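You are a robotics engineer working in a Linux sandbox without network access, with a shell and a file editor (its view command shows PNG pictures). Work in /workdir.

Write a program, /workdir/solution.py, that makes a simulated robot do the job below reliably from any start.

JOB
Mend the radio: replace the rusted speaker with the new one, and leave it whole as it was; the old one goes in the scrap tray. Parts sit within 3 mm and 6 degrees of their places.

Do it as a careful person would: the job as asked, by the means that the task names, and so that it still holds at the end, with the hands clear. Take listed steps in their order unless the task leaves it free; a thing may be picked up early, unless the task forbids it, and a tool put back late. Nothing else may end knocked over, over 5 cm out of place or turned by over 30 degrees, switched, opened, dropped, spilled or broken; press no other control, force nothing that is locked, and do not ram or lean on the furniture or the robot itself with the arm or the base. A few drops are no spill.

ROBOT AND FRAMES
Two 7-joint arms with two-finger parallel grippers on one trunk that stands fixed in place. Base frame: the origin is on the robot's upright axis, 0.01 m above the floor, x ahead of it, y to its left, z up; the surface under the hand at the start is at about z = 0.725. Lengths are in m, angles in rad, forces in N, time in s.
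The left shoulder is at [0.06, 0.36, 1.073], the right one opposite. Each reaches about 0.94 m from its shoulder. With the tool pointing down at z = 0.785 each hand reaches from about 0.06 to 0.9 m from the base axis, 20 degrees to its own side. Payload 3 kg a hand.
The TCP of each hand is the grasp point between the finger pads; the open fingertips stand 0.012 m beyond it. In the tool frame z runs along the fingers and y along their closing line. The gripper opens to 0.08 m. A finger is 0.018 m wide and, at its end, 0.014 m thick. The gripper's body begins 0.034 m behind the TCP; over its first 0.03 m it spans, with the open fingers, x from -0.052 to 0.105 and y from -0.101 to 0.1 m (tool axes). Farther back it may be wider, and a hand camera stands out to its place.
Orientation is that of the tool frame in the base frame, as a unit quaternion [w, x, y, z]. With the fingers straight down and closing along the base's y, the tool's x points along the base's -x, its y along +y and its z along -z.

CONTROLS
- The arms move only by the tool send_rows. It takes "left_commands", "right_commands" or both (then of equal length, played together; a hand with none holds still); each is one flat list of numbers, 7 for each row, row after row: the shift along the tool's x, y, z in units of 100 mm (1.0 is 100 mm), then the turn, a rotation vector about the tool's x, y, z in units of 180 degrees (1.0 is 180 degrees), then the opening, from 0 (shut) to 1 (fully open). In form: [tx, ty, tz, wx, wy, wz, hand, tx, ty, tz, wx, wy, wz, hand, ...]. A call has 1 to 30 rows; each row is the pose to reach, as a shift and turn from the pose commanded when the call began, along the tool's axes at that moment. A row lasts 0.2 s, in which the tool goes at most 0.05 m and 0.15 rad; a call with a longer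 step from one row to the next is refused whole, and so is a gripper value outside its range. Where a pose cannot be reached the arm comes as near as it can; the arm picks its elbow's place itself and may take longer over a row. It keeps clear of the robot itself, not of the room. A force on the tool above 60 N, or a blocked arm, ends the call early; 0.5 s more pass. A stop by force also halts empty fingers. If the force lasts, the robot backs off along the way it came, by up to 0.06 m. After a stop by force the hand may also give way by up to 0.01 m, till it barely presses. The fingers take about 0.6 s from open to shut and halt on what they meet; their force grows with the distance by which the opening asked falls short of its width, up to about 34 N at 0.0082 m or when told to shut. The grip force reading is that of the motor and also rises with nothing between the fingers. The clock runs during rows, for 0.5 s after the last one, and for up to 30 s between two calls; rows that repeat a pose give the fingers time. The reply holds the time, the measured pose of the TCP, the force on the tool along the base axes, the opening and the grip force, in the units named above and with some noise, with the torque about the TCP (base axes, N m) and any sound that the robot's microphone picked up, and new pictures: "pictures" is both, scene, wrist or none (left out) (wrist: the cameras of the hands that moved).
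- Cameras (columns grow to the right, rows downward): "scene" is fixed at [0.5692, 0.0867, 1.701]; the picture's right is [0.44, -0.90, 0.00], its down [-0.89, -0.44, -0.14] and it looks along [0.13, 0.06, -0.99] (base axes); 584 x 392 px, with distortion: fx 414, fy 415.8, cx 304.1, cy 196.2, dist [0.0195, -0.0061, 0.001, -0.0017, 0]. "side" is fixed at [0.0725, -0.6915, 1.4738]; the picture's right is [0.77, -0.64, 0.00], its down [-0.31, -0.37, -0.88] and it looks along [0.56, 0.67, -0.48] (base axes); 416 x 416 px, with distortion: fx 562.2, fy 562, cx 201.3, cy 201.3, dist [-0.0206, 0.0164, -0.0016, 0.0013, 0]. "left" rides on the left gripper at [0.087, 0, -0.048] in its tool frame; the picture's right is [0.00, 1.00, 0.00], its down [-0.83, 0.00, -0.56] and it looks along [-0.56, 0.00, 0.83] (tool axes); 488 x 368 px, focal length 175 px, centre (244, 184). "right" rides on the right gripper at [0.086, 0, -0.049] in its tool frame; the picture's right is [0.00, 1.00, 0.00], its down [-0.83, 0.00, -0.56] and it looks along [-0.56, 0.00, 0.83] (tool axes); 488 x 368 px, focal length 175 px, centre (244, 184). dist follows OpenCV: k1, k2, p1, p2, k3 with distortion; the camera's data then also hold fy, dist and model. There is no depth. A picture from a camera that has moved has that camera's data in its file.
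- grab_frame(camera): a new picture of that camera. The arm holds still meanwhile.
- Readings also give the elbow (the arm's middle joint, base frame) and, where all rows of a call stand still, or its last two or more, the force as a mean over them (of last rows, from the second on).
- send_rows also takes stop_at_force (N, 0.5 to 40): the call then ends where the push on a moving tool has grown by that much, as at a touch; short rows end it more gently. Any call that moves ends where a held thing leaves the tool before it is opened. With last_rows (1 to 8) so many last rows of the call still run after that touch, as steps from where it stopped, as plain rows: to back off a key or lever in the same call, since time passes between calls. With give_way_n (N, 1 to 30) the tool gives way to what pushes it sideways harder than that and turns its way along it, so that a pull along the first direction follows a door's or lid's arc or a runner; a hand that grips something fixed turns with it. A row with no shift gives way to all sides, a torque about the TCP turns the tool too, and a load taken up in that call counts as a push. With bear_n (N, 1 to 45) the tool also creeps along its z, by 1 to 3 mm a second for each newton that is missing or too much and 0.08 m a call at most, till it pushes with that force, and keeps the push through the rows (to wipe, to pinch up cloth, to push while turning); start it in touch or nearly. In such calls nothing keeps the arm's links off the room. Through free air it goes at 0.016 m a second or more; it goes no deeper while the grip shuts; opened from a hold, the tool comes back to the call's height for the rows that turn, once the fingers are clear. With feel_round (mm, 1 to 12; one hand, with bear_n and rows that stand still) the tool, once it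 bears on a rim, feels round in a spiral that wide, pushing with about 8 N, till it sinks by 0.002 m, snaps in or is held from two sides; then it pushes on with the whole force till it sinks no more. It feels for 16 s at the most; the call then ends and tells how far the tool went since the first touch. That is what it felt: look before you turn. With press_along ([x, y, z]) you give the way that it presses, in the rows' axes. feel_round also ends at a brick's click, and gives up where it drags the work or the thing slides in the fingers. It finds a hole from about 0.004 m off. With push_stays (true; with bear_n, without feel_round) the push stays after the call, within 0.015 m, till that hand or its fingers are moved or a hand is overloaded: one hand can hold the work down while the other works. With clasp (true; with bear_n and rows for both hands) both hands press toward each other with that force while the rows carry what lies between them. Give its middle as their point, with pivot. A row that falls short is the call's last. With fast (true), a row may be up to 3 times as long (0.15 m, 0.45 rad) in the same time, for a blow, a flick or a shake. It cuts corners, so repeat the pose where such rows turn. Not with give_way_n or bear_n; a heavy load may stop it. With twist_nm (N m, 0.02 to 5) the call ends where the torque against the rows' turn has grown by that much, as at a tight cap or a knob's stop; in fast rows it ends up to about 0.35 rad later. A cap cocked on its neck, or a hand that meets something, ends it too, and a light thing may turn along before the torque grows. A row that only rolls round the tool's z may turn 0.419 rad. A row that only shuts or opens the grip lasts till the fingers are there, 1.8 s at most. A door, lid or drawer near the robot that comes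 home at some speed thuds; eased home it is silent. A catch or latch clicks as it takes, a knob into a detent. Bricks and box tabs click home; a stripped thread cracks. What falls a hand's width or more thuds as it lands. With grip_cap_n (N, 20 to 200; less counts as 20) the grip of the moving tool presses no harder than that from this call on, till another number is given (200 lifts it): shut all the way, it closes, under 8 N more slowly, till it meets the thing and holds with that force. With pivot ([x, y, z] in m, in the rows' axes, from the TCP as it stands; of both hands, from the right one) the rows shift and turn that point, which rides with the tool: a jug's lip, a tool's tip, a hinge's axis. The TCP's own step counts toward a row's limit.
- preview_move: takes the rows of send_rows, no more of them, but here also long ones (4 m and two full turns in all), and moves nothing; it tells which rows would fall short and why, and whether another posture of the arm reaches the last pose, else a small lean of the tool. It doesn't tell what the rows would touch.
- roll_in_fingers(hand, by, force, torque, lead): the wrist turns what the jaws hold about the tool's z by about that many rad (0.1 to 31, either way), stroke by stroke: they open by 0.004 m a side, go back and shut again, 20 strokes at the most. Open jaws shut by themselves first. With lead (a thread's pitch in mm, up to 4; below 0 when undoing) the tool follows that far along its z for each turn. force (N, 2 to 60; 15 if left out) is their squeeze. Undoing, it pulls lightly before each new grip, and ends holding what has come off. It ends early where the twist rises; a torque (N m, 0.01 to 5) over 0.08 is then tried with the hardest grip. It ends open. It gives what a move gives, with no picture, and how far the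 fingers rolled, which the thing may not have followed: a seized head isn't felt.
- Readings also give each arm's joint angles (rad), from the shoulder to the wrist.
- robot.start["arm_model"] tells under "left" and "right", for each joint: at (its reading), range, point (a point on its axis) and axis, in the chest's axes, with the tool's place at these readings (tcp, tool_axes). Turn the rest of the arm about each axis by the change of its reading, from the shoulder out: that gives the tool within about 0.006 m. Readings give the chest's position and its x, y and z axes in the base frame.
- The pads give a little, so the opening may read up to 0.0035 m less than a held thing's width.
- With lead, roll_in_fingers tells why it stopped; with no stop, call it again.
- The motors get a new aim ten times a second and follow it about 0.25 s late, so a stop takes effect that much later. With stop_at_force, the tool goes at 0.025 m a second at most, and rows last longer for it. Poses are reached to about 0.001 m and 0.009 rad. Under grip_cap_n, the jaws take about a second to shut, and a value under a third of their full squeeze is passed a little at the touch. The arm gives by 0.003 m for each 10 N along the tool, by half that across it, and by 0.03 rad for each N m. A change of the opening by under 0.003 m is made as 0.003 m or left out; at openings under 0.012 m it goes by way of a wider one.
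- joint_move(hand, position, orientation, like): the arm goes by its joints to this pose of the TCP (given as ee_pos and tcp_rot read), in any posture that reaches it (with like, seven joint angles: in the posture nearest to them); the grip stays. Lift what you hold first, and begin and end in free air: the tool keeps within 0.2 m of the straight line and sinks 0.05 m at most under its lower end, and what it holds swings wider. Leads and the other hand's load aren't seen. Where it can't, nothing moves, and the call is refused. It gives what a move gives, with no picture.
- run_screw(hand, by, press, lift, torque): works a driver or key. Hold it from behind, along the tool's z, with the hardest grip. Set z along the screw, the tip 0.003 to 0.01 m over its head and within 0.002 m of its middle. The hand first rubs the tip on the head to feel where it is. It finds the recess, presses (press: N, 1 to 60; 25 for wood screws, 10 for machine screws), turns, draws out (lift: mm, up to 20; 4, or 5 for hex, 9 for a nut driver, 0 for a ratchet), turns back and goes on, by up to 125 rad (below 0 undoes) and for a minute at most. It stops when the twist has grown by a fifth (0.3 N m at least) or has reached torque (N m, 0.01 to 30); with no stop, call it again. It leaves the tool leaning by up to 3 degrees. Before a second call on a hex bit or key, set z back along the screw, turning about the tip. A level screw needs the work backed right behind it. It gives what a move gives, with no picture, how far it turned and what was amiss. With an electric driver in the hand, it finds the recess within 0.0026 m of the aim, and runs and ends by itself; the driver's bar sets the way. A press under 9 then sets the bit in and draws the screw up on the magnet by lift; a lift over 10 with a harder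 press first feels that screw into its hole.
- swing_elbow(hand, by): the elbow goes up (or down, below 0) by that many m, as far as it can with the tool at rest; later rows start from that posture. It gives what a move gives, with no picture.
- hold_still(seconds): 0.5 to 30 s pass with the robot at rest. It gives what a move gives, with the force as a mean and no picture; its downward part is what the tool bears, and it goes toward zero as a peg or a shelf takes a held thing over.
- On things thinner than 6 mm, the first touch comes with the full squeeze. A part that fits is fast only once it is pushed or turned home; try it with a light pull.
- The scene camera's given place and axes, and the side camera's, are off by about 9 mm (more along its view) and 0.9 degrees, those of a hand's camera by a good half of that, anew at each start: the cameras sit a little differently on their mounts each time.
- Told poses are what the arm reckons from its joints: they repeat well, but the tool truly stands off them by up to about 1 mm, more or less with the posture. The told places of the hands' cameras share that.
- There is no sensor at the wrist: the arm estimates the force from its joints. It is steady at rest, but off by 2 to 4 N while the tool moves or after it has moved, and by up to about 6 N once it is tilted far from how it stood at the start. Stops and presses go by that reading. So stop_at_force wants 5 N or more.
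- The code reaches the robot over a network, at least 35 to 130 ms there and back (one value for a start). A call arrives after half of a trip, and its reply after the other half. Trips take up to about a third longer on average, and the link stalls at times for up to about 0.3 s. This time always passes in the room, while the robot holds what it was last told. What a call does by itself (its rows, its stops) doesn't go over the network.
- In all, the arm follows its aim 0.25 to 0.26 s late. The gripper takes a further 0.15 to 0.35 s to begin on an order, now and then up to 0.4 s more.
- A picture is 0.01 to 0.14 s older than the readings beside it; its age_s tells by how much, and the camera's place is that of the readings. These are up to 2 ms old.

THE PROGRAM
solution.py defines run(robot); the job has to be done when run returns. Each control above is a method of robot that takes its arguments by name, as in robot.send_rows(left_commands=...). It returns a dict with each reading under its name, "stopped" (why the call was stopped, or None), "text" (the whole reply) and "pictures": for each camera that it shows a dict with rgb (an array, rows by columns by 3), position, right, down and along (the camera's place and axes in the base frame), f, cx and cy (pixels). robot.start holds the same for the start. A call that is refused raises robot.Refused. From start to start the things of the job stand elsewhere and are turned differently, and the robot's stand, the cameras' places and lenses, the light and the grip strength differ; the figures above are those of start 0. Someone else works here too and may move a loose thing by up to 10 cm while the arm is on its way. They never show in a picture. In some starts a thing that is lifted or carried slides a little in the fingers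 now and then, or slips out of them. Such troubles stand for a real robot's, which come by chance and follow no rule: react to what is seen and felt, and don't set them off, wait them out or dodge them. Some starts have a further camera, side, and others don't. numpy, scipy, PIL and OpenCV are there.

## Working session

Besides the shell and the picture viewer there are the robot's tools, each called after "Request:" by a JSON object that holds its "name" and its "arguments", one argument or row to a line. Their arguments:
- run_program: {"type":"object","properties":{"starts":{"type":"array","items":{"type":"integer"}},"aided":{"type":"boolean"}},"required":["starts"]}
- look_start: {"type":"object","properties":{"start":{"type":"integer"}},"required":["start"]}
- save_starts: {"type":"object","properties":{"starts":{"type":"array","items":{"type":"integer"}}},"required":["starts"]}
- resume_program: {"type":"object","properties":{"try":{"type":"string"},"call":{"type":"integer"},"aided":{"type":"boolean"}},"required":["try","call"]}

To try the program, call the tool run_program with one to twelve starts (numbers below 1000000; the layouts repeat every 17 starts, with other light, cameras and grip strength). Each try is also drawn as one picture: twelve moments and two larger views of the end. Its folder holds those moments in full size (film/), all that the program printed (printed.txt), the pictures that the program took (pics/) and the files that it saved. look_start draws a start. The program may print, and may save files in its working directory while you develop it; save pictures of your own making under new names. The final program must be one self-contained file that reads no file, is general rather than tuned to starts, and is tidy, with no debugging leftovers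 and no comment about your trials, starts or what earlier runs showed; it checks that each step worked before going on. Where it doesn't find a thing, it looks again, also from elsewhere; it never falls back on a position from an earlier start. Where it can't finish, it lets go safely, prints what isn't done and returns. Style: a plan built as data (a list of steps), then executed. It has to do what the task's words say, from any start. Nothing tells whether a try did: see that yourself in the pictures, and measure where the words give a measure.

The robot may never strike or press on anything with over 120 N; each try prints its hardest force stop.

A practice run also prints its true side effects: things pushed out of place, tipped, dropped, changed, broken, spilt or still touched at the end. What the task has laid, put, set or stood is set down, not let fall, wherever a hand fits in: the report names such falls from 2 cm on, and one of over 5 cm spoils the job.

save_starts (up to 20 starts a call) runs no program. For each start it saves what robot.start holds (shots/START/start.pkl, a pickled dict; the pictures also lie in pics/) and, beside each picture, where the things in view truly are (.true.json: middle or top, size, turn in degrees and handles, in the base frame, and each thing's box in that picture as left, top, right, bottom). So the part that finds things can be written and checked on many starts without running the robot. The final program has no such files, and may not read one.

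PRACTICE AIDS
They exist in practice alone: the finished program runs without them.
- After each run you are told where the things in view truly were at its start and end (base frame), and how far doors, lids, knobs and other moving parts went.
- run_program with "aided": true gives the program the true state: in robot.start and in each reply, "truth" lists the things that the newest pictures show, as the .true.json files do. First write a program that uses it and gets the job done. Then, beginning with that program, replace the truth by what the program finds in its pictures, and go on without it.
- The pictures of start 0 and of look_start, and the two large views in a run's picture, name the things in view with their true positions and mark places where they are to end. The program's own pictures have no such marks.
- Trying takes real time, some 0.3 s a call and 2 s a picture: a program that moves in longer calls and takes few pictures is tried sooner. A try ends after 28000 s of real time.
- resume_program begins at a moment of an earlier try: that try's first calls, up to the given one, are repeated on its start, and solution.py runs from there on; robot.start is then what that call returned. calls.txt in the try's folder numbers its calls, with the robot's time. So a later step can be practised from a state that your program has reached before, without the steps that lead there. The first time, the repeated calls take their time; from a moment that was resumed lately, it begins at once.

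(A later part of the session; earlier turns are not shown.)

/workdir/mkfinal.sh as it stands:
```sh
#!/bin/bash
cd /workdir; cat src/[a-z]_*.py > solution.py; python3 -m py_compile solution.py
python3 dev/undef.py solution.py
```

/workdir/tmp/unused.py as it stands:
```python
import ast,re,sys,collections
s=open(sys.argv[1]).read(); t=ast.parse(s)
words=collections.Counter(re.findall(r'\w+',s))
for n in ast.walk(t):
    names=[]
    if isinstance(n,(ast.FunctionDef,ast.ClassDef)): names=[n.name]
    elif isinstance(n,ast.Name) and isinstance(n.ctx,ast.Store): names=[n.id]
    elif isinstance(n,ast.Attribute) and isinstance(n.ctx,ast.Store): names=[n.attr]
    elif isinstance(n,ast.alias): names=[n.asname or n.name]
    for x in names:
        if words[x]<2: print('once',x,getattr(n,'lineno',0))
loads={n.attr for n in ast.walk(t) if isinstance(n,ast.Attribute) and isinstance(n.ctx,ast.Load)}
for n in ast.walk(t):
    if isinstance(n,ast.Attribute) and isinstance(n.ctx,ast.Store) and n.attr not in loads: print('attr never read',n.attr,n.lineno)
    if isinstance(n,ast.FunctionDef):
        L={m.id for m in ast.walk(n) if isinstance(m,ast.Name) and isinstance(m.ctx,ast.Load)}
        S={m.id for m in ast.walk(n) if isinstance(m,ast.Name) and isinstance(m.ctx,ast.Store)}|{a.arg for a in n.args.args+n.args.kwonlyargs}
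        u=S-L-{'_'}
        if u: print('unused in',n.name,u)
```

```bash
cd /workdir && cat src/e_search.py src/e_spinch.py; ./mkfinal.sh; awk 'length>110' solution.py; python3 tmp/unused.py solution.py; wc solution.py; grep -nE "open\(|pickle|truth|import os|np\.load|imread|imwrite" solution.py
```

```text
# ---------------------------------------------------------------- searching for a thing that lies any way up

Clue = namedtuple('Clue', 'view rays reach gains known')
Lie = namedtuple('Lie', 'credit edges colours pose')
SQUARE_TURNS = motion([(0, 0, 0, *turn) for turn in Rotation.create_group('O').as_rotvec(degrees=True)])


def squared(pose):
    """A pose turned so that the nearest of its axes is plumb."""
    axis = pose[:3, np.abs(pose[2, :3]).argmax()]
    return at(*pose[:3, 3]) @ swing(axis, (0, 0, np.sign(axis[2]))) @ at(*-pose[:3, 3]) @ pose


class Search:
    """Looks for a thing in that part of some pictures which the known things leave unexplained."""

    HEIGHTS = np.arange(5, 70, 14)

    def __init__(self, bench, thing, views):
        self.bench, self.thing, self.views = bench, bench.whole(thing), views
        self.others, self.seat = bench.standing(thing), bench.seat(thing.name)
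        self.from_middle = inv(self.thing.middle) @ thing.size
        relief = bench.relief(self.others)
        self.known = widen(np.uint8(bench.bare | (relief > 0)), 6) * bench.table_top()
        self.lowest, self.highest = bench.table - widen(-relief, 2), bench.table + widen(relief, 2)

    def clue(self, view, points):
        """For rays toward these points: what each solid's colour would gain over what is known."""
        rays, pixels = unit(points - view.eye), view.project(points)
        reach, expected, _ = cast(view.eye, rays, self.others + view.hands)
        to_table = (self.bench.table - 1 - view.eye[2]) / np.minimum(rays[:, 2], -1e-3)
        reach = np.minimum(reach, to_table)
        ends = view.eye + reach[:, None] * rays
        shows = {colour: view.read(view.colour_maps, LAYER.get('shaded ' + colour, layer), pixels)
                 for colour, layer in LAYER.items()}
        explained = sum((expected == colour) * shown for colour, shown in shows.items())
        in_radio = np.all(np.abs(carry(inv(self.bench.radio.frame), ends)) < (30, 70, 16), 1)
        explained[in_radio & (expected == self.thing.shape.colour)] *= 0.35
        explained[(expected == 'silver') & (shows['grey'] == 1)] *= 0.35
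        colours = [solid.colour for solid in self.thing.shape.solids]
        shows['any'] = np.maximum(shows[colours[0]], explained)
        gains = np.array([np.maximum(shows[colour], 0.35) - explained for colour in colours])
        reach *= view.inside(pixels) & (expected != 'hand')
        return Clue(view, *map(np.float32, (rays, reach, gains, self.known[self.bench.cells(ends)])))

    def clues_round(self, place):
        points = self.bench.random.normal(place, 0.5 * self.thing.radius + 4, (1800, 3))
        return [self.clue(view, points) for view in self.views]

    def places(self, near, within=240):
        """The likeliest places of its middle."""
        bench, spread = self.bench, self.thing.radius / self.bench.CELL
        distance = norm(bench.AREA - near[:2], axis=2)
        merit = np.zeros((len(self.HEIGHTS), *distance.shape), np.float32)
        for layer, height in zip(merit, self.HEIGHTS):
            points = bench.plane(height)[distance < within]
            seen, own, alike = sums = np.zeros((3, *distance.shape), np.float32)
            for view in self.views:
                clue = self.clue(view, points)
                shown = clue.reach > norm(points - view.eye, axis=1) - 3
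                gain = shown * np.maximum(clue.gains[0] - 0.25, -0.1)
                sums[:, distance < within] += [shown, gain * clue.known, gain]
            layer[:] = (cv2.GaussianBlur(own / np.maximum(seen, 2.5), (0, 0), spread / 3)
                        - cv2.GaussianBlur(alike / np.maximum(seen, 2.5), (0, 0), spread))
        merit *= (distance < within) * np.exp(-distance / within) * (bench.AREA[..., 0] < FARTHEST)
        places, least = [], max(0.4 * merit.max(), 0.04)
        while len(places) < 4 and merit.max() > least:
            layer, row, column = np.unravel_index(merit.argmax(), merit.shape)
            places.append(bench.plane(self.HEIGHTS[layer])[row, column])
            merit[:, norm(bench.AREA - places[-1][:2], axis=2) < self.thing.radius] = 0
        return places

    def colour_gain(self, clues, middles, some=slice(None)):
        """For poses of its middle: how well it explains the colours, less for hovering or being sunk."""
        frames = middles @ self.from_middle
        back, total = np.float32(inv(frames)), 0
        for view, rays, reach, gains, known in clues:
            origins = np.float32(carry(back, view.eye[None])).transpose(2, 0, 1)
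            local = back[:, :3, :3].transpose(1, 0, 2) @ rays[some].T
            nearest, gain = reach[some], 0
            for solid, gained in zip(self.thing.shape.solids, gains[:, some] * known[some]):
                start = enter(solid, origins, local)[0]
                gain, nearest = np.where(start < nearest, gained, gain), np.minimum(start, nearest)
            total += gain.mean(1) / len(clues)
        points = carry(frames, self.thing.shape.corner[::5])
        cells = self.bench.cells(points)
        sunk = (self.lowest[cells] - points[..., 2]).max(1)
        hovering = (points[..., 2] - self.highest[cells]).min(1)
        return total - 0.015 * np.maximum(np.maximum(sunk, hovering) - 2, 0)

    def edge_gain(self, middles, first=0):
        """For poses of its middle: how much of what faces the cameras lies on edges."""
        shape, frames, total = self.thing.shape, middles @ self.from_middle, 0
        some = slice(first, None, len(shape.corner) // 70 + 1)
        edges = Outline(shape.corner[some], shape.tangent[some], 1)
        for view in self.views:
            sight = carry(inv(frames), view.eye[None]) - edges.points
            shows = np.maximum(*((sight * face[some]).sum(2) for face in (shape.face_a, shape.face_b))) > 0
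            found = view.edges_at(*view.trace(inv(view.camera) @ frames, edges))
            total += (found * shows).sum(1) / np.maximum(shows.sum(1), 10) / len(self.views)
        return total

    def climb(self, clues, place):
        """From each of the square ways to lie, goes by random steps toward a better match; best first."""
        def merit(middles, quarter):
            flat = middles.reshape(-1, 4, 4)
            colours = self.colour_gain(clues, flat, slice(quarter, None, 4))
            return (colours + 0.5 * self.edge_gain(flat, quarter)).reshape(middles.shape[:-2])

        radius, sides = self.thing.radius, self.thing.shape.high - self.thing.shape.low
        stride = np.array([radius] * 3 + [*57 / np.sqrt(np.maximum(1 - unit(sides) ** 2, 0.16))])
        starts = at(*place) @ lattice(None, None, None, None, None, (45, 15)) @ SQUARE_TURNS[:, None]
        middles = starts[np.arange(len(starts)), merit(starts, 0).argmax(1)]
        for turn, share in enumerate(np.geomspace(0.3, 0.015, 36)):
            steps = share * stride * self.bench.random.normal(size=(len(middles), 24, 6))
            steps[:, 0] = 0
            best = np.argsort(-merit(middles[:, None] @ motion(steps), turn % 4))[:, :4, None]
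            middles = middles @ motion([0.4, 0.3, 0.2, 0.1] @ np.take_along_axis(steps, best, 1))
        return middles[np.argsort(-merit(middles, 0) - merit(middles, 2))]

    def polish(self, clues, middle, tilt):
        """Lays the outline on the edges, tilting it by about that much at most."""
        for reaches in ((5, 4, 3), (2.5, 2, 1.5)):
            trial, pivot = self.thing.moved_to(middle @ inv(self.thing.middle)), at(*middle[:3, 3])
            sightings = [(view, outline(trial, view.eye, self.others + view.hands)) for view in self.views]

            def to_cameras(steps):
                frame = pivot @ motion(steps) @ inv(pivot) @ trial.frame
                return [inv(view.camera) @ frame for view in self.views]

            steps, shares = fit(sightings, to_cameras, (2, 2, 2, tilt, tilt, 5), reaches)
            middle = pivot @ motion(steps) @ inv(pivot) @ middle
        lengths = [edges.weights @ view.inside(view.project(carry(trial.frame, edges.points)))
                   for view, edges in sightings]
        credit = np.mean(np.subtract(shares, 0.65) * lengths) / (2 * trial.radius)
        colours = self.colour_gain(clues, middle[None])[0]
        pose = middle @ inv(trial.middle)
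        distance, angle = apart(self.thing.pose, pose)
        odds = 0.04 * (tilt == 0) + 0.15 * (max(apart(self.seat, pose)) < 3)
        odds -= np.clip(distance / 600 - 0.1, 0, 0.2) + angle / 6000 * (not trial.shape.symmetric)
        return Lie(credit + colours + odds, np.mean(shares), colours, pose)

    def best_lie(self, near):
        """The thing's pose, or None; of equal matches, one that is seated, square or near its last pose."""
        places, lies = self.places(near), [Lie(0, 0, 0, None)]
        seated = self.seat @ self.thing.middle
        if norm(seated[:2, 3] - near[:2]) < 100:
            lies.append(self.polish(self.clues_round(seated[:3, 3]), seated, 0))
        if self.thing.shape.round:
            cavity = carry(self.bench.radio.frame, np.array([(0, y, 14) for y in (-36, -12, 12, 36)]))
            places += [place for place in cavity if norm(place[:2] - near[:2]) < 100]
        for count, place in enumerate(places):
            if count > 1 and max(lie.credit for lie in lies) > 0.55:
                break
            clues = self.clues_round(place)
            middles = self.climb(clues, place)
            upright = middles[:, 2, 2] > 0
            for middle in (*middles[upright][:6], *middles[~upright][:6]):
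                lies += [self.polish(clues, middle, 5), self.polish(clues, squared(middle), 0)]
        best = max(lies, key=lambda lie: lie.credit)
        by_edges = best.edges > 0.5 and best.credit > (0.15 if best.colours > 0.09 else 0.5)
        by_colours = best.colours > 0.36 and best.edges > (0.2 if self.thing.shape.round else 0.45)
        return best.pose if by_edges or by_colours else None


# ---------------------------------------------------------------- gripping a thing that lies any way up

Pinch = namedtuple('Pinch', 'cost tool width opening depth')
FROM_BELOW = 110  # a tool that is turned further than this from a thing's top holds it upside down


def free_travel(tools, points, things, margin=0):
    """How far each tool can go along its z before one of these points on it meets a thing."""
    starts, travel = carry(tools @ at(z=-200), points), np.full(len(tools), 400.0)
    for thing in things:
        back = inv(thing.frame)
        origins, rays = carry(back, starts).T, (back[:3, :3] @ tools[:, :3, 2].T)[:, None]
        for solid in thing.shape.solids:
            if solid.colour != 'any':
                grown = solid._replace(low=solid.low - margin, high=solid.high + margin)
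                travel = np.minimum(travel, enter(grown, origins, rays)[0].min(0))
    return travel - 200


def opposite_faces(thing):
    """For each pair of faces: their normal, their distance and points midway between them."""
    for solid in thing.shape.solids:
        half = (solid.high - solid.low) / 2
        if solid.colour == 'any' or half.min() < 0.5:
            continue
        sides = [(spin, 0) for spin in range(0, 180, 15)] if solid.round else [(0, 0), (0, 1)]
        for spin, axis in [*sides, (0, 2)]:
            frame = thing.frame @ at(*solid.low + half, spin)
            extents = half * ((0, 0, 1) if solid.round and axis == 0 else np.arange(3) != axis)
            points = np.array(list(itertools.product(*(np.linspace(-e, e, int(e + 1.9)) for e in extents))))
            if solid.round:
                points = points[norm(points[:, :2], axis=1) <= half[0]]
            yield unit(frame[:3, axis]), 2 * thing.scale * half[axis], carry(frame, points)


def approaches(normal, points):
    """Tool poses from above that close along a normal, with the fingertips level with the first points."""
    tools = []
    for closing, lean in itertools.product((normal, -normal), (0, 12, -12, 24, -24, 35, -36, -50)):
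        turn = pointing_down(np.degrees(np.arctan2(-closing[0], closing[1])), lean)
        turn = swing(turn[:3, 1], closing) @ turn
        x, y, z = carry(inv(turn), points).T
        for along in np.linspace(x.min() - 3, x.max() + 3, 3 + 2 * int(np.ptp(x) / 16)):
            tools.append(turn @ at(along, y[0], z[np.abs(x - along) < 6].min() - fingertip_depth(0)))
    return np.array(tools)


def pinches(thing, obstacles, floor):
    """The ways to take a thing between two fingers among obstacles, best first."""
    found = []
    for normal, width, points in opposite_faces(thing):
        if width > 68 or abs(normal[2]) > 0.75:
            continue
        tools = approaches(normal, points)
        local = inv(thing.pose) @ tools
        slant, turned = (np.degrees(np.arccos(np.clip(-poses[:, 2, 2], -1, 1))) for poses in (tools, local))
        cost = 0.15 * slant + 0.3 * np.abs((inv(local) @ at(*thing.scale * thing.shape.balance))[:, 0, 3])
        cost += np.where(turned < FROM_BELOW, 0.3 * np.maximum(turned - 25, 0), 30 + 0.2 * (180 - turned))
        cost += 6 * (np.ptp(points @ thing.pose[:3, 2]) < 5) + 10 * np.abs(local[:, 2, 1])
        for play in (14, 9, 5):
            hand = np.concatenate([hand_points(width + play), hand_points(width + 2)])
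            to_floor = (carry(tools, hand)[..., 2].min(1) - floor - 1 - slant / 15) / -tools[:, 2, 2]
            depth = reduce(np.minimum, (free_travel(tools, hand, obstacles, 1.2), to_floor,
                                        free_travel(tools, hand, [thing]) - 0.7, 9))
            total = cost + 3 * np.maximum(7.5 - depth, 0) + 70 / play
            found += [Pinch(total[k], tools[k], width, width + play, depth[k])
                      for k in np.flatnonzero(depth > 4)]
    return sorted(found, key=lambda pinch: pinch.cost)


once run 2175
unused in read {'self'}
unused in assembly {'self'}
unused in lose {'self'}
unused in measure_lens {'self'}
unused in touch_down {'self'}
unused in close_on {'self'}
  2182  12330 106943 solution.py
```

Request:
{"name": "run_program", "arguments": {
  "starts": [1001,1002,1003,1004,1005,1006,1007,1008]
}}

```text
start 1001: the program ran to its end; ended at 712 s after 421 calls; force stops 0; side effects: none; picture: runs/074_start1001/film.png
truly, at the start (base frame, m): new speaker middle [0.735, -0.079, 0.741], turned -118.0 degrees; radio chassis middle [0.815, 0.149, 0.781], turned -96.0 degrees; flat battery pack middle [0.813, 0.126, 0.783], turned -96.0 degrees; belt clip middle [0.819, 0.182, 0.797], turned -96.0 degrees; scrap tray top [0.739, 0.378, 0.738], turned -96.0 degrees; log book middle [0.589, -0.32, 0.743], turned -92.0 degrees; scrap tray middle [0.739, 0.378, 0.745], turned -96.0 degrees; radio housing middle [0.819, 0.199, 0.77], turned -96.0 degrees
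truly, at the end (base frame, m): new speaker middle [0.813, 0.121, 0.751], turned -115.0 degrees; radio chassis middle [0.816, 0.149, 0.781], turned -96.0 degrees; flat battery pack middle [0.813, 0.126, 0.783], turned -96.0 degrees; belt clip middle [0.819, 0.182, 0.797], turned -96.0 degrees; rusted speaker middle [0.739, 0.376, 0.744], turned -90.0 degrees; scrap tray top [0.739, 0.378, 0.738], turned -96.0 degrees; yellow t-shirt middle [0.764, -0.468, 0.739], its own corners (two of the hem, then the upper outer ends) [[1.003, -0.213, 0.736], [0.95, -0.708, 0.736], [0.601, -0.82, 0.737], [0.942, -0.188, 0.737]], the middle of its top edge [0.887, -0.569, 0.74], 61% lying open; scrap tray middle [0.739, 0.378, 0.745], turned -96.0 degrees; log book middle [0.589, -0.32, 0.743], turned -92.0 degrees; radio housing middle [0.82, 0.199, 0.77], turned -96.0 degrees
The radio is mended.

start 1002: the program ran to its end; ended at 674 s after 390 calls; force stops 0; side effects: none; picture: runs/074_start1002/film.png
truly, at the start (base frame, m): new speaker middle [0.709, 0.021, 0.74], turned -65.0 degrees; radio chassis middle [0.774, 0.254, 0.784], turned -89.0 degrees; flat battery pack middle [0.774, 0.228, 0.786], turned -89.0 degrees; belt clip middle [0.774, 0.29, 0.801], turned -89.0 degrees; scrap tray top [0.671, 0.472, 0.737], turned -89.0 degrees; log book middle [0.605, -0.238, 0.741], turned -85.0 degrees; scrap tray middle [0.671, 0.472, 0.745], turned -89.0 degrees
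truly, at the end (base frame, m): new speaker middle [0.774, 0.222, 0.751], turned -65.0 degrees; radio chassis middle [0.774, 0.254, 0.784], turned -89.0 degrees; flat battery pack middle [0.775, 0.228, 0.786], turned -89.0 degrees; belt clip middle [0.773, 0.29, 0.801], turned -89.0 degrees; rusted speaker middle [0.67, 0.471, 0.744], turned -90.0 degrees; scrap tray top [0.671, 0.472, 0.737], turned -89.0 degrees; scrap tray middle [0.671, 0.472, 0.745], turned -89.0 degrees; radio housing middle [0.772, 0.308, 0.772], turned -89.0 degrees; yellow t-shirt middle [0.796, -0.365, 0.738], its own corners (two of the hem, then the upper outer ends) [[1.004, -0.084, 0.735], [1.01, -0.581, 0.735], [0.677, -0.734, 0.736], [0.94, -0.066, 0.736]], the middle of its top edge [0.931, -0.451, 0.739], 61% lying open; log book middle [0.605, -0.238, 0.741], turned -85.0 degrees; torch middle [0.816, -0.716, 0.78], turned -89.0 degrees; earpiece case middle [0.896, -0.705, 0.744], turned -89.0 degrees
The radio is mended.

start 1003: the program ran to its end; ended at 726 s after 444 calls; force stops 0; side effects: none; picture: runs/074_start1003/film.png
truly, at the start (base frame, m): new speaker middle [0.674, 0.047, 0.732], turned -121.0 degrees; radio chassis middle [0.806, 0.1, 0.772], turned -100.0 degrees; flat battery pack middle [0.802, 0.077, 0.774], turned -100.0 degrees; belt clip middle [0.813, 0.133, 0.787], turned -100.0 degrees; scrap tray top [0.748, 0.334, 0.729], turned -100.0 degrees; log book middle [0.546, -0.35, 0.734], turned -96.0 degrees; scrap tray middle [0.748, 0.334, 0.736], turned -100.0 degrees; radio housing middle [0.814, 0.149, 0.761], turned -100.0 degrees
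truly, at the end (base frame, m): new speaker middle [0.802, 0.071, 0.742], turned -131.0 degrees; radio chassis middle [0.806, 0.099, 0.772], turned -100.0 degrees; flat battery pack middle [0.802, 0.077, 0.773], turned -101.0 degrees; belt clip middle [0.812, 0.132, 0.787], turned -101.0 degrees; rusted speaker middle [0.748, 0.33, 0.735], turned -90.0 degrees; scrap tray top [0.749, 0.334, 0.729], turned -100.0 degrees; yellow t-shirt middle [0.709, -0.511, 0.73], its own corners (two of the hem, then the upper outer ends) [[0.967, -0.276, 0.727], [0.876, -0.765, 0.727], [0.52, -0.85, 0.728], [0.908, -0.246, 0.728]], the middle of its top edge [0.824, -0.622, 0.731], 61% lying open; log book middle [0.546, -0.35, 0.734], turned -96.0 degrees; scrap tray middle [0.749, 0.334, 0.736], turned -100.0 degrees; radio housing middle [0.814, 0.149, 0.761], turned -100.0 degrees
take out board: the load slipped in the left hand
The radio is mended.

start 1004: the program ran to its end; ended at 681 s after 417 calls; force stops 0; side effects: none; picture: runs/074_start1004/film.png
truly, at the start (base frame, m): new speaker middle [0.667, 0.008, 0.735], turned -93.0 degrees; radio chassis middle [0.81, 0.151, 0.775], turned -96.0 degrees; flat battery pack middle [0.808, 0.129, 0.776], turned -96.0 degrees; belt clip middle [0.813, 0.184, 0.79], turned -96.0 degrees; scrap tray top [0.733, 0.38, 0.733], turned -96.0 degrees; scrap tray middle [0.733, 0.38, 0.741], turned -96.0 degrees; log book middle [0.587, -0.319, 0.738], turned -92.0 degrees; radio housing middle [0.814, 0.2, 0.764], turned -96.0 degrees
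truly, at the end (base frame, m): new speaker middle [0.807, 0.123, 0.745], turned -94.0 degrees; radio chassis middle [0.81, 0.152, 0.775], turned -96.0 degrees; flat battery pack middle [0.808, 0.129, 0.776], turned -96.0 degrees; belt clip middle [0.813, 0.184, 0.79], turned -96.0 degrees; rusted speaker middle [0.732, 0.378, 0.739], turned -90.0 degrees; scrap tray top [0.733, 0.38, 0.733], turned -96.0 degrees; scrap tray middle [0.733, 0.38, 0.741], turned -96.0 degrees; yellow t-shirt middle [0.763, -0.466, 0.734], its own corners (two of the hem, then the upper outer ends) [[1.001, -0.209, 0.731], [0.951, -0.705, 0.731], [0.603, -0.819, 0.732], [0.94, -0.185, 0.732]], the middle of its top edge [0.888, -0.566, 0.735], 61% lying open; log book middle [0.587, -0.319, 0.738], turned -92.0 degrees; radio housing middle [0.814, 0.2, 0.764], turned -96.0 degrees
The radio is mended.

start 1005: the program ran to its end; ended at 684 s after 414 calls; force stops 0; side effects: none; picture: runs/074_start1005/film.png
truly, at the start (base frame, m): new speaker middle [0.824, -0.044, 0.743], turned -110.0 degrees; radio chassis middle [0.807, 0.122, 0.784], turned -99.0 degrees; flat battery pack middle [0.803, 0.098, 0.786], turned -99.0 degrees; belt clip middle [0.812, 0.156, 0.8], turned -99.0 degrees; scrap tray top [0.742, 0.355, 0.74], turned -99.0 degrees; log book middle [0.558, -0.335, 0.745], turned -95.0 degrees; scrap tray middle [0.742, 0.355, 0.747], turned -99.0 degrees
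truly, at the end (base frame, m): new speaker middle [0.802, 0.093, 0.753], turned -111.0 degrees; radio chassis middle [0.807, 0.122, 0.784], turned -99.0 degrees; flat battery pack middle [0.803, 0.098, 0.786], turned -99.0 degrees; belt clip middle [0.812, 0.156, 0.8], turned -99.0 degrees; rusted speaker middle [0.743, 0.354, 0.747], turned -90.0 degrees; scrap tray top [0.743, 0.355, 0.74], turned -99.0 degrees; yellow t-shirt middle [0.725, -0.492, 0.741], its own corners (two of the hem, then the upper outer ends) [[0.977, -0.249, 0.738], [0.899, -0.741, 0.738], [0.545, -0.835, 0.739], [0.917, -0.221, 0.739]], the middle of its top edge [0.843, -0.599, 0.742], 61% lying open; log book middle [0.558, -0.335, 0.745], turned -95.0 degrees; scrap tray middle [0.743, 0.355, 0.747], turned -99.0 degrees; radio housing middle [0.813, 0.173, 0.773], turned -99.0 degrees; earpiece case middle [0.766, -0.843, 0.749], turned -99.0 degrees
The radio is mended.

start 1006: the program ran to its end; ended at 748 s after 464 calls; force stops 0; side effects: none; picture: runs/074_start1006/film.png
truly, at the start (base frame, m): new speaker middle [0.706, -0.091, 0.734], turned -126.0 degrees; radio chassis middle [0.815, 0.115, 0.776], turned -98.0 degrees; flat battery pack middle [0.811, 0.091, 0.778], turned -98.0 degrees; belt clip middle [0.82, 0.15, 0.793], turned -98.0 degrees; scrap tray top [0.748, 0.347, 0.732], turned -98.0 degrees; log book middle [0.57, -0.344, 0.737], turned -94.0 degrees; scrap tray middle [0.748, 0.347, 0.739], turned -98.0 degrees
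truly, at the end (base frame, m): new speaker middle [0.811, 0.085, 0.745], turned -128.0 degrees; radio chassis middle [0.815, 0.116, 0.776], turned -99.0 degrees; flat battery pack middle [0.812, 0.092, 0.778], turned -99.0 degrees; belt clip middle [0.82, 0.15, 0.793], turned -99.0 degrees; rusted speaker middle [0.746, 0.341, 0.738], turned -85.0 degrees; scrap tray top [0.748, 0.347, 0.732], turned -98.0 degrees; yellow t-shirt middle [0.739, -0.499, 0.732], its own corners (two of the hem, then the upper outer ends) [[0.989, -0.254, 0.729], [0.916, -0.747, 0.729], [0.563, -0.845, 0.73], [0.928, -0.227, 0.73]], the middle of its top edge [0.859, -0.605, 0.734], 61% lying open; log book middle [0.57, -0.344, 0.737], turned -94.0 degrees; scrap tray middle [0.748, 0.347, 0.739], turned -98.0 degrees; radio housing middle [0.822, 0.168, 0.765], turned -99.0 degrees
put in battery: the load slipped in the left hand
The radio is mended.

start 1007: the program ran to its end; ended at 711 s after 421 calls; force stops 0; side effects: none; picture: runs/074_start1007/film.png
truly, at the start (base frame, m): new speaker middle [0.659, 0.029, 0.749], turned -80.0 degrees; radio chassis middle [0.808, 0.168, 0.793], turned -96.0 degrees; flat battery pack middle [0.805, 0.143, 0.794], turned -96.0 degrees; belt clip middle [0.811, 0.203, 0.809], turned -96.0 degrees; scrap tray top [0.73, 0.397, 0.747], turned -96.0 degrees; log book middle [0.584, -0.302, 0.751], turned -92.0 degrees
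truly, at the end (base frame, m): new speaker middle [0.805, 0.137, 0.76], turned -81.0 degrees; radio chassis middle [0.808, 0.168, 0.793], turned -95.0 degrees; flat battery pack middle [0.806, 0.143, 0.794], turned -96.0 degrees; belt clip middle [0.811, 0.204, 0.809], turned -96.0 degrees; rusted speaker middle [0.732, 0.394, 0.753], turned -90.0 degrees; scrap tray top [0.731, 0.397, 0.747], turned -96.0 degrees; scrap tray middle [0.731, 0.397, 0.754], turned -96.0 degrees; yellow t-shirt middle [0.759, -0.45, 0.747], its own corners (two of the hem, then the upper outer ends) [[0.998, -0.194, 0.744], [0.947, -0.689, 0.744], [0.599, -0.802, 0.745], [0.936, -0.169, 0.745]], the middle of its top edge [0.884, -0.55, 0.748], 61% lying open; log book middle [0.584, -0.302, 0.751], turned -92.0 degrees; radio housing middle [0.812, 0.222, 0.78], turned -95.0 degrees; torch middle [0.739, -0.8, 0.79], turned -96.0 degrees; earpiece case middle [0.82, -0.798, 0.755], turned -96.0 degrees
The radio is mended.

start 1008: the program ran to its end; ended at 690 s after 417 calls; force stops 0; side effects: none; picture: runs/074_start1008/film.png
truly, at the start (base frame, m): new speaker middle [0.68, -0.02, 0.74], turned -125.0 degrees; radio chassis middle [0.784, 0.223, 0.783], turned -93.0 degrees; flat battery pack middle [0.783, 0.198, 0.785], turned -93.0 degrees; belt clip middle [0.785, 0.258, 0.799], turned -93.0 degrees; scrap tray top [0.693, 0.447, 0.737], turned -93.0 degrees; log book middle [0.588, -0.259, 0.742], turned -89.0 degrees; scrap tray middle [0.693, 0.447, 0.744], turned -93.0 degrees
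truly, at the end (base frame, m): new speaker middle [0.784, 0.194, 0.751], turned -126.0 degrees; radio chassis middle [0.785, 0.223, 0.783], turned -92.0 degrees; flat battery pack middle [0.783, 0.199, 0.785], turned -93.0 degrees; belt clip middle [0.786, 0.259, 0.799], turned -93.0 degrees; rusted speaker middle [0.693, 0.443, 0.744], turned -90.0 degrees; scrap tray top [0.693, 0.447, 0.737], turned -93.0 degrees; scrap tray middle [0.693, 0.447, 0.744], turned -93.0 degrees; yellow t-shirt middle [0.771, -0.396, 0.738], its own corners (two of the hem, then the upper outer ends) [[0.994, -0.127, 0.735], [0.972, -0.624, 0.735], [0.631, -0.758, 0.736], [0.932, -0.106, 0.736]], the middle of its top edge [0.901, -0.49, 0.739], 61% lying open; log book middle [0.588, -0.259, 0.742], turned -89.0 degrees; radio housing middle [0.786, 0.277, 0.771], turned -93.0 degrees; torch middle [0.771, -0.748, 0.777], turned -93.0 degrees; earpiece case middle [0.852, -0.741, 0.745], turned -93.0 degrees
The radio is mended.
```

View /workdir/runs/074_start1003/film.png

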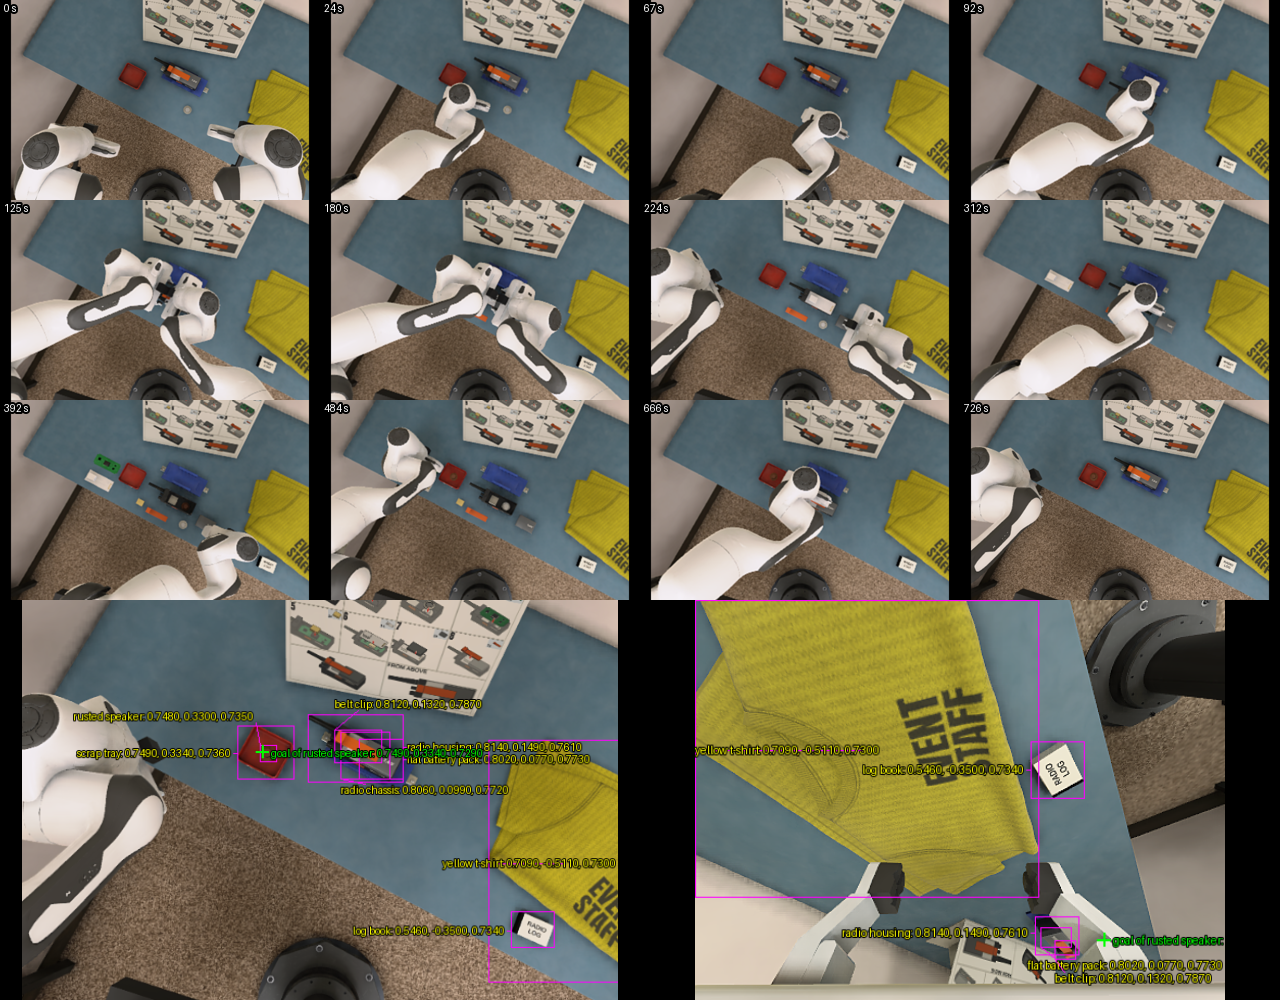

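Request:
{"name": "run_program", "arguments": {
  "starts": [1009,1010,1011,1012,1013,1014,1015,1016]
}}

```text
start 1009: the program ran to its end; ended at 740 s after 431 calls; force stops 0; side effects: none; picture: runs/075_start1009/film.png
truly, at the start (base frame, m): new speaker middle [0.673, 0.032, 0.736], turned -96.0 degrees; radio chassis middle [0.81, 0.239, 0.778], turned -91.0 degrees; flat battery pack middle [0.81, 0.215, 0.78], turned -91.0 degrees; belt clip middle [0.811, 0.274, 0.795], turned -91.0 degrees; scrap tray top [0.714, 0.461, 0.734], turned -91.0 degrees; log book middle [0.627, -0.248, 0.739], turned -87.0 degrees
truly, at the end (base frame, m): new speaker middle [0.811, 0.21, 0.747], turned -96.0 degrees; radio chassis middle [0.811, 0.239, 0.778], turned -91.0 degrees; flat battery pack middle [0.81, 0.215, 0.78], turned -91.0 degrees; belt clip middle [0.811, 0.274, 0.795], turned -91.0 degrees; rusted speaker middle [0.717, 0.46, 0.74], turned -96.0 degrees; scrap tray top [0.716, 0.461, 0.734], turned -91.0 degrees; scrap tray middle [0.716, 0.461, 0.74], turned -91.0 degrees; yellow t-shirt middle [0.814, -0.38, 0.734], its own corners (two of the hem, then the upper outer ends) [[1.03, -0.105, 0.731], [1.021, -0.603, 0.731], [0.683, -0.745, 0.733], [0.967, -0.086, 0.733]], the middle of its top edge [0.946, -0.47, 0.736], 61% lying open; log book middle [0.627, -0.248, 0.739], turned -87.0 degrees; radio housing middle [0.811, 0.292, 0.767], turned -91.0 degrees; torch middle [0.823, -0.732, 0.776], turned -91.0 degrees; earpiece case middle [0.903, -0.723, 0.742], turned -91.0 degrees
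The radio is mended.

start 1010: the program ran to its end; ended at 701 s after 430 calls; force stops 0; side effects: none; picture: runs/075_start1010/film.png
truly, at the start (base frame, m): new speaker middle [0.752, -0.012, 0.747], turned -73.0 degrees; radio chassis middle [0.812, 0.209, 0.792], turned -92.0 degrees; flat battery pack middle [0.811, 0.184, 0.793], turned -92.0 degrees; belt clip middle [0.813, 0.246, 0.809], turned -92.0 degrees; scrap tray top [0.719, 0.433, 0.744], turned -92.0 degrees; log book middle [0.62, -0.274, 0.748], turned -88.0 degrees
truly, at the end (base frame, m): new speaker middle [0.811, 0.178, 0.758], turned -73.0 degrees; radio chassis middle [0.812, 0.209, 0.792], turned -92.0 degrees; flat battery pack middle [0.811, 0.184, 0.793], turned -92.0 degrees; belt clip middle [0.813, 0.246, 0.809], turned -92.0 degrees; rusted speaker middle [0.717, 0.432, 0.751], turned -91.0 degrees; scrap tray top [0.719, 0.433, 0.744], turned -92.0 degrees; scrap tray middle [0.719, 0.433, 0.751], turned -92.0 degrees; log book middle [0.62, -0.274, 0.748], turned -88.0 degrees; yellow t-shirt middle [0.806, -0.41, 0.745], its own corners (two of the hem, then the upper outer ends) [[1.026, -0.138, 0.742], [1.009, -0.636, 0.742], [0.669, -0.773, 0.743], [0.963, -0.118, 0.743]], the middle of its top edge [0.936, -0.502, 0.746], 61% lying open; radio housing middle [0.812, 0.265, 0.779], turned -92.0 degrees; torch middle [0.809, -0.761, 0.788], turned -92.0 degrees; earpiece case middle [0.89, -0.754, 0.753], turned -92.0 degrees
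The radio is mended.

start 1011: the program ran to its end; ended at 696 s after 433 calls; force stops 1, the hardest at 60 N; side effects: none; picture: runs/075_start1011/film.png
truly, at the start (base frame, m): new speaker middle [0.626, -0.054, 0.75], turned -77.0 degrees; radio chassis middle [0.793, 0.159, 0.793], turned -97.0 degrees; flat battery pack middle [0.79, 0.135, 0.794], turned -97.0 degrees; belt clip middle [0.797, 0.195, 0.809], turned -97.0 degrees; scrap tray top [0.719, 0.39, 0.747], turned -97.0 degrees; log book middle [0.562, -0.307, 0.752], turned -93.0 degrees; scrap tray middle [0.719, 0.39, 0.754], turned -97.0 degrees
truly, at the end (base frame, m): new speaker middle [0.79, 0.13, 0.761], turned -77.0 degrees; radio chassis middle [0.793, 0.16, 0.793], turned -96.0 degrees; flat battery pack middle [0.79, 0.136, 0.794], turned -96.0 degrees; belt clip middle [0.797, 0.195, 0.809], turned -97.0 degrees; rusted speaker middle [0.717, 0.389, 0.754], turned -90.0 degrees; scrap tray top [0.719, 0.39, 0.747], turned -97.0 degrees; yellow t-shirt middle [0.736, -0.457, 0.748], its own corners (two of the hem, then the upper outer ends) [[0.977, -0.205, 0.745], [0.92, -0.699, 0.745], [0.57, -0.807, 0.746], [0.916, -0.179, 0.746]], the middle of its top edge [0.858, -0.559, 0.749], 61% lying open; scrap tray middle [0.719, 0.39, 0.754], turned -97.0 degrees; log book middle [0.562, -0.307, 0.752], turned -93.0 degrees; radio housing middle [0.798, 0.213, 0.781], turned -96.0 degrees
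put in new speaker: stopped in row 2 (left hand): the force on the tool passed its limit at 60 N (the readings are from after the stop); the commanded pose is now the measured one
The radio is mended.

start 1012: the program ran to its end; ended at 747 s after 457 calls; force stops 0; side effects: none; picture: runs/075_start1012/film.png
truly, at the start (base frame, m): new speaker middle [0.715, -0.094, 0.747], turned -84.0 degrees; radio chassis middle [0.816, 0.146, 0.79], turned -98.0 degrees; flat battery pack middle [0.813, 0.122, 0.791], turned -98.0 degrees; belt clip middle [0.821, 0.18, 0.806], turned -98.0 degrees; scrap tray top [0.746, 0.377, 0.745], turned -98.0 degrees; scrap tray middle [0.746, 0.377, 0.753], turned -98.0 degrees; log book middle [0.578, -0.317, 0.75], turned -94.0 degrees
truly, at the end (base frame, m): new speaker middle [0.813, 0.117, 0.758], turned -83.0 degrees; radio chassis middle [0.816, 0.146, 0.789], turned -97.0 degrees; flat battery pack middle [0.813, 0.122, 0.791], turned -98.0 degrees; belt clip middle [0.821, 0.181, 0.806], turned -97.0 degrees; rusted speaker middle [0.747, 0.374, 0.752], turned -96.0 degrees; scrap tray top [0.747, 0.377, 0.745], turned -98.0 degrees; yellow t-shirt middle [0.749, -0.47, 0.746], its own corners (two of the hem, then the upper outer ends) [[0.995, -0.221, 0.743], [0.929, -0.715, 0.743], [0.577, -0.817, 0.744], [0.934, -0.194, 0.744]], the middle of its top edge [0.87, -0.574, 0.747], 61% lying open; log book middle [0.578, -0.317, 0.75], turned -94.0 degrees; scrap tray middle [0.747, 0.377, 0.753], turned -98.0 degrees; torch middle [0.717, -0.82, 0.791], turned -98.0 degrees; radio housing middle [0.822, 0.198, 0.778], turned -97.0 degrees; earpiece case middle [0.798, -0.82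, 0.753], turned -98.0 degrees
The radio is mended.

start 1013: the program ran to its end; ended at 689 s after 424 calls; force stops 0; side effects: none; picture: runs/075_start1013/film.png
truly, at the start (base frame, m): new speaker middle [0.637, 0.04, 0.731], turned -89.0 degrees; radio chassis middle [0.79, 0.221, 0.772], turned -93.0 degrees; flat battery pack middle [0.789, 0.198, 0.774], turned -93.0 degrees; belt clip middle [0.792, 0.254, 0.788], turned -93.0 degrees; scrap tray top [0.701, 0.445, 0.729], turned -93.0 degrees; log book middle [0.592, -0.26, 0.735], turned -89.0 degrees; scrap tray middle [0.701, 0.445, 0.737], turned -93.0 degrees; radio housing middle [0.791, 0.271, 0.761], turned -93.0 degrees
truly, at the end (base frame, m): new speaker middle [0.788, 0.193, 0.742], turned -93.0 degrees; radio chassis middle [0.79, 0.221, 0.772], turned -93.0 degrees; flat battery pack middle [0.789, 0.198, 0.774], turned -93.0 degrees; belt clip middle [0.792, 0.254, 0.788], turned -92.0 degrees; rusted speaker middle [0.701, 0.443, 0.736], turned -90.0 degrees; scrap tray top [0.701, 0.445, 0.729], turned -93.0 degrees; scrap tray middle [0.701, 0.445, 0.737], turned -93.0 degrees; yellow t-shirt middle [0.775, -0.398, 0.73], its own corners (two of the hem, then the upper outer ends) [[0.999, -0.13, 0.727], [0.975, -0.627, 0.727], [0.633, -0.759, 0.728], [0.936, -0.108, 0.728]], the middle of its top edge [0.904, -0.492, 0.731], 61% lying open; log book middle [0.592, -0.26, 0.735], turned -89.0 degrees; radio housing middle [0.791, 0.271, 0.761], turned -93.0 degrees; torch middle [0.773, -0.749, 0.774], turned -93.0 degrees; earpiece case middle [0.853, -0.743, 0.737], turned -93.0 degrees
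The radio is mended.

start 1014: the program ran to its end; ended at 711 s after 418 calls; force stops 0; side effects: none; picture: runs/075_start1014/film.png
truly, at the start (base frame, m): new speaker middle [0.766, 0.021, 0.747], turned -94.0 degrees; radio chassis middle [0.788, 0.271, 0.789], turned -88.0 degrees; flat battery pack middle [0.789, 0.247, 0.791], turned -88.0 degrees; belt clip middle [0.787, 0.306, 0.806], turned -88.0 degrees; scrap tray top [0.681, 0.488, 0.744], turned -88.0 degrees; scrap tray middle [0.681, 0.488, 0.751], turned -88.0 degrees; radio housing middle [0.785, 0.324, 0.777], turned -88.0 degrees; log book middle [0.629, -0.224, 0.75], turned -84.0 degrees
truly, at the end (base frame, m): new speaker middle [0.789, 0.242, 0.758], turned -90.0 degrees; radio chassis middle [0.788, 0.271, 0.789], turned -88.0 degrees; flat battery pack middle [0.789, 0.247, 0.791], turned -88.0 degrees; belt clip middle [0.787, 0.307, 0.806], turned -88.0 degrees; rusted speaker middle [0.681, 0.488, 0.751], turned -90.0 degrees; scrap tray top [0.681, 0.488, 0.744], turned -88.0 degrees; scrap tray middle [0.681, 0.488, 0.751], turned -88.0 degrees; radio housing middle [0.785, 0.324, 0.777], turned -88.0 degrees; log book middle [0.629, -0.224, 0.75], turned -84.0 degrees; yellow t-shirt middle [0.823, -0.347, 0.745], its own corners (two of the hem, then the upper outer ends) [[1.025, -0.061, 0.742], [1.041, -0.559, 0.742], [0.711, -0.718, 0.744], [0.961, -0.045, 0.743]], the middle of its top edge [0.96, -0.43, 0.746], 61% lying open; torch middle [0.85, -0.697, 0.79], turned -88.0 degrees; earpiece case middle [0.93, -0.685, 0.751], turned -88.0 degrees
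The radio is mended.

start 1015: the program ran to its end; ended at 754 s after 444 calls; force stops 0; side effects: none; picture: runs/075_start1015/film.png
truly, at the start (base frame, m): new speaker middle [0.651, 0.037, 0.742], turned -125.0 degrees; radio chassis middle [0.79, 0.207, 0.787], turned -92.0 degrees; flat battery pack middle [0.789, 0.181, 0.789], turned -92.0 degrees; belt clip middle [0.791, 0.245, 0.805], turned -92.0 degrees; scrap tray top [0.698, 0.431, 0.739], turned -92.0 degrees; scrap tray middle [0.698, 0.431, 0.746], turned -92.0 degrees; log book middle [0.599, -0.277, 0.744], turned -88.0 degrees; radio housing middle [0.791, 0.263, 0.775], turned -92.0 degrees
truly, at the end (base frame, m): new speaker middle [0.79, 0.175, 0.754], turned -124.0 degrees; radio chassis middle [0.79, 0.207, 0.788], turned -92.0 degrees; flat battery pack middle [0.789, 0.181, 0.789], turned -92.0 degrees; belt clip middle [0.791, 0.244, 0.805], turned -92.0 degrees; rusted speaker middle [0.695, 0.426, 0.746], turned -90.0 degrees; scrap tray top [0.698, 0.43, 0.739], turned -92.0 degrees; scrap tray middle [0.698, 0.43, 0.746], turned -92.0 degrees; yellow t-shirt middle [0.784, -0.412, 0.74], its own corners (two of the hem, then the upper outer ends) [[1.004, -0.14, 0.737], [0.988, -0.638, 0.737], [0.648, -0.775, 0.738], [0.941, -0.12, 0.738]], the middle of its top edge [0.915, -0.504, 0.741], 61% lying open; log book middle [0.599, -0.277, 0.744], turned -88.0 degrees; radio housing middle [0.79, 0.263, 0.775], turned -92.0 degrees
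The radio is mended.

start 1016: the program ran to its end; ended at 756 s after 450 calls; force stops 0; side effects: none; picture: runs/075_start1016/film.png
truly, at the start (base frame, m): new speaker middle [0.861, -0.05, 0.738], turned -109.0 degrees; radio chassis middle [0.822, 0.173, 0.782], turned -96.0 degrees; flat battery pack middle [0.819, 0.147, 0.784], turned -96.0 degrees; belt clip middle [0.826, 0.209, 0.8], turned -96.0 degrees; scrap tray top [0.746, 0.402, 0.735], turned -96.0 degrees; log book middle [0.595, -0.296, 0.74], turned -92.0 degrees; scrap tray middle [0.746, 0.402, 0.742], turned -96.0 degrees; radio housing middle [0.827, 0.228, 0.77], turned -96.0 degrees
truly, at the end (base frame, m): new speaker middle [0.819, 0.142, 0.749], turned -108.0 degrees; radio chassis middle [0.823, 0.173, 0.782], turned -96.0 degrees; flat battery pack middle [0.82, 0.148, 0.784], turned -97.0 degrees; belt clip middle [0.827, 0.21, 0.8], turned -96.0 degrees; rusted speaker middle [0.745, 0.401, 0.742], turned -90.0 degrees; scrap tray top [0.748, 0.402, 0.735], turned -96.0 degrees; scrap tray middle [0.748, 0.402, 0.742], turned -96.0 degrees; yellow t-shirt middle [0.77, -0.444, 0.735], its own corners (two of the hem, then the upper outer ends) [[1.01, -0.19, 0.732], [0.956, -0.685, 0.733], [0.606, -0.795, 0.735], [0.948, -0.165, 0.734]], the middle of its top edge [0.893, -0.546, 0.737], 61% lying open; log book middle [0.595, -0.296, 0.74], turned -92.0 degrees; radio housing middle [0.827, 0.228, 0.77], turned -96.0 degrees; torch middle [0.747, -0.795, 0.774], turned -96.0 degrees
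take out battery: the battery is not where it was
The radio is mended.
```

```bash
cd /workdir && ls runs/075_start1011 runs/075_start1011/film | head -30; grep -n -B3 -A1 "limit" runs/075_start1011/calls.txt | cut -c1-220 | head; tail -3 runs/075_start1011/calls.txt | cut -c1-200
```

```text
runs/075_start1011:
calls.txt
film
film.png
pics
printed.txt
solution.py

runs/075_start1011/film:
00_0s.png
01_24s.png
02_70s.png
03_98s.png
04_124s.png
05_159s.png
06_226s.png
07_284s.png
08_358s.png
09_443s.png
10_615s.png
11_696s.png
431 693.3 s send_rows
432 693.4 s grab_frame
433 696.3 s send_rows
```

```bash
cd /workdir && cat > dev/ends.py <<'EOF'
import sys, glob, cv2, numpy as np
ims=[]
for d in sorted(sum((glob.glob(f'/workdir/runs/{r}_*') for r in sys.argv[1:]),[])):
    im=cv2.imread(sorted(glob.glob(d+'/film/*.png'))[-1])
    im=cv2.resize(im[30:300,90:500],None,fx=0.95,fy=0.95,interpolation=cv2.INTER_AREA)
    cv2.putText(im,d.split('start')[-1],(4,16),0,0.55,(0,255,255),1)
    ims.append(im)
while len(ims)%4: ims.append(ims[0]*0)
cv2.imwrite('/workdir/tmp/ends.png',np.vstack([np.hstack(ims[i:i+4]) for i in range(0,len(ims),4)]))
EOF
python3 dev/ends.py 074 075
```

```text
(no output)
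```

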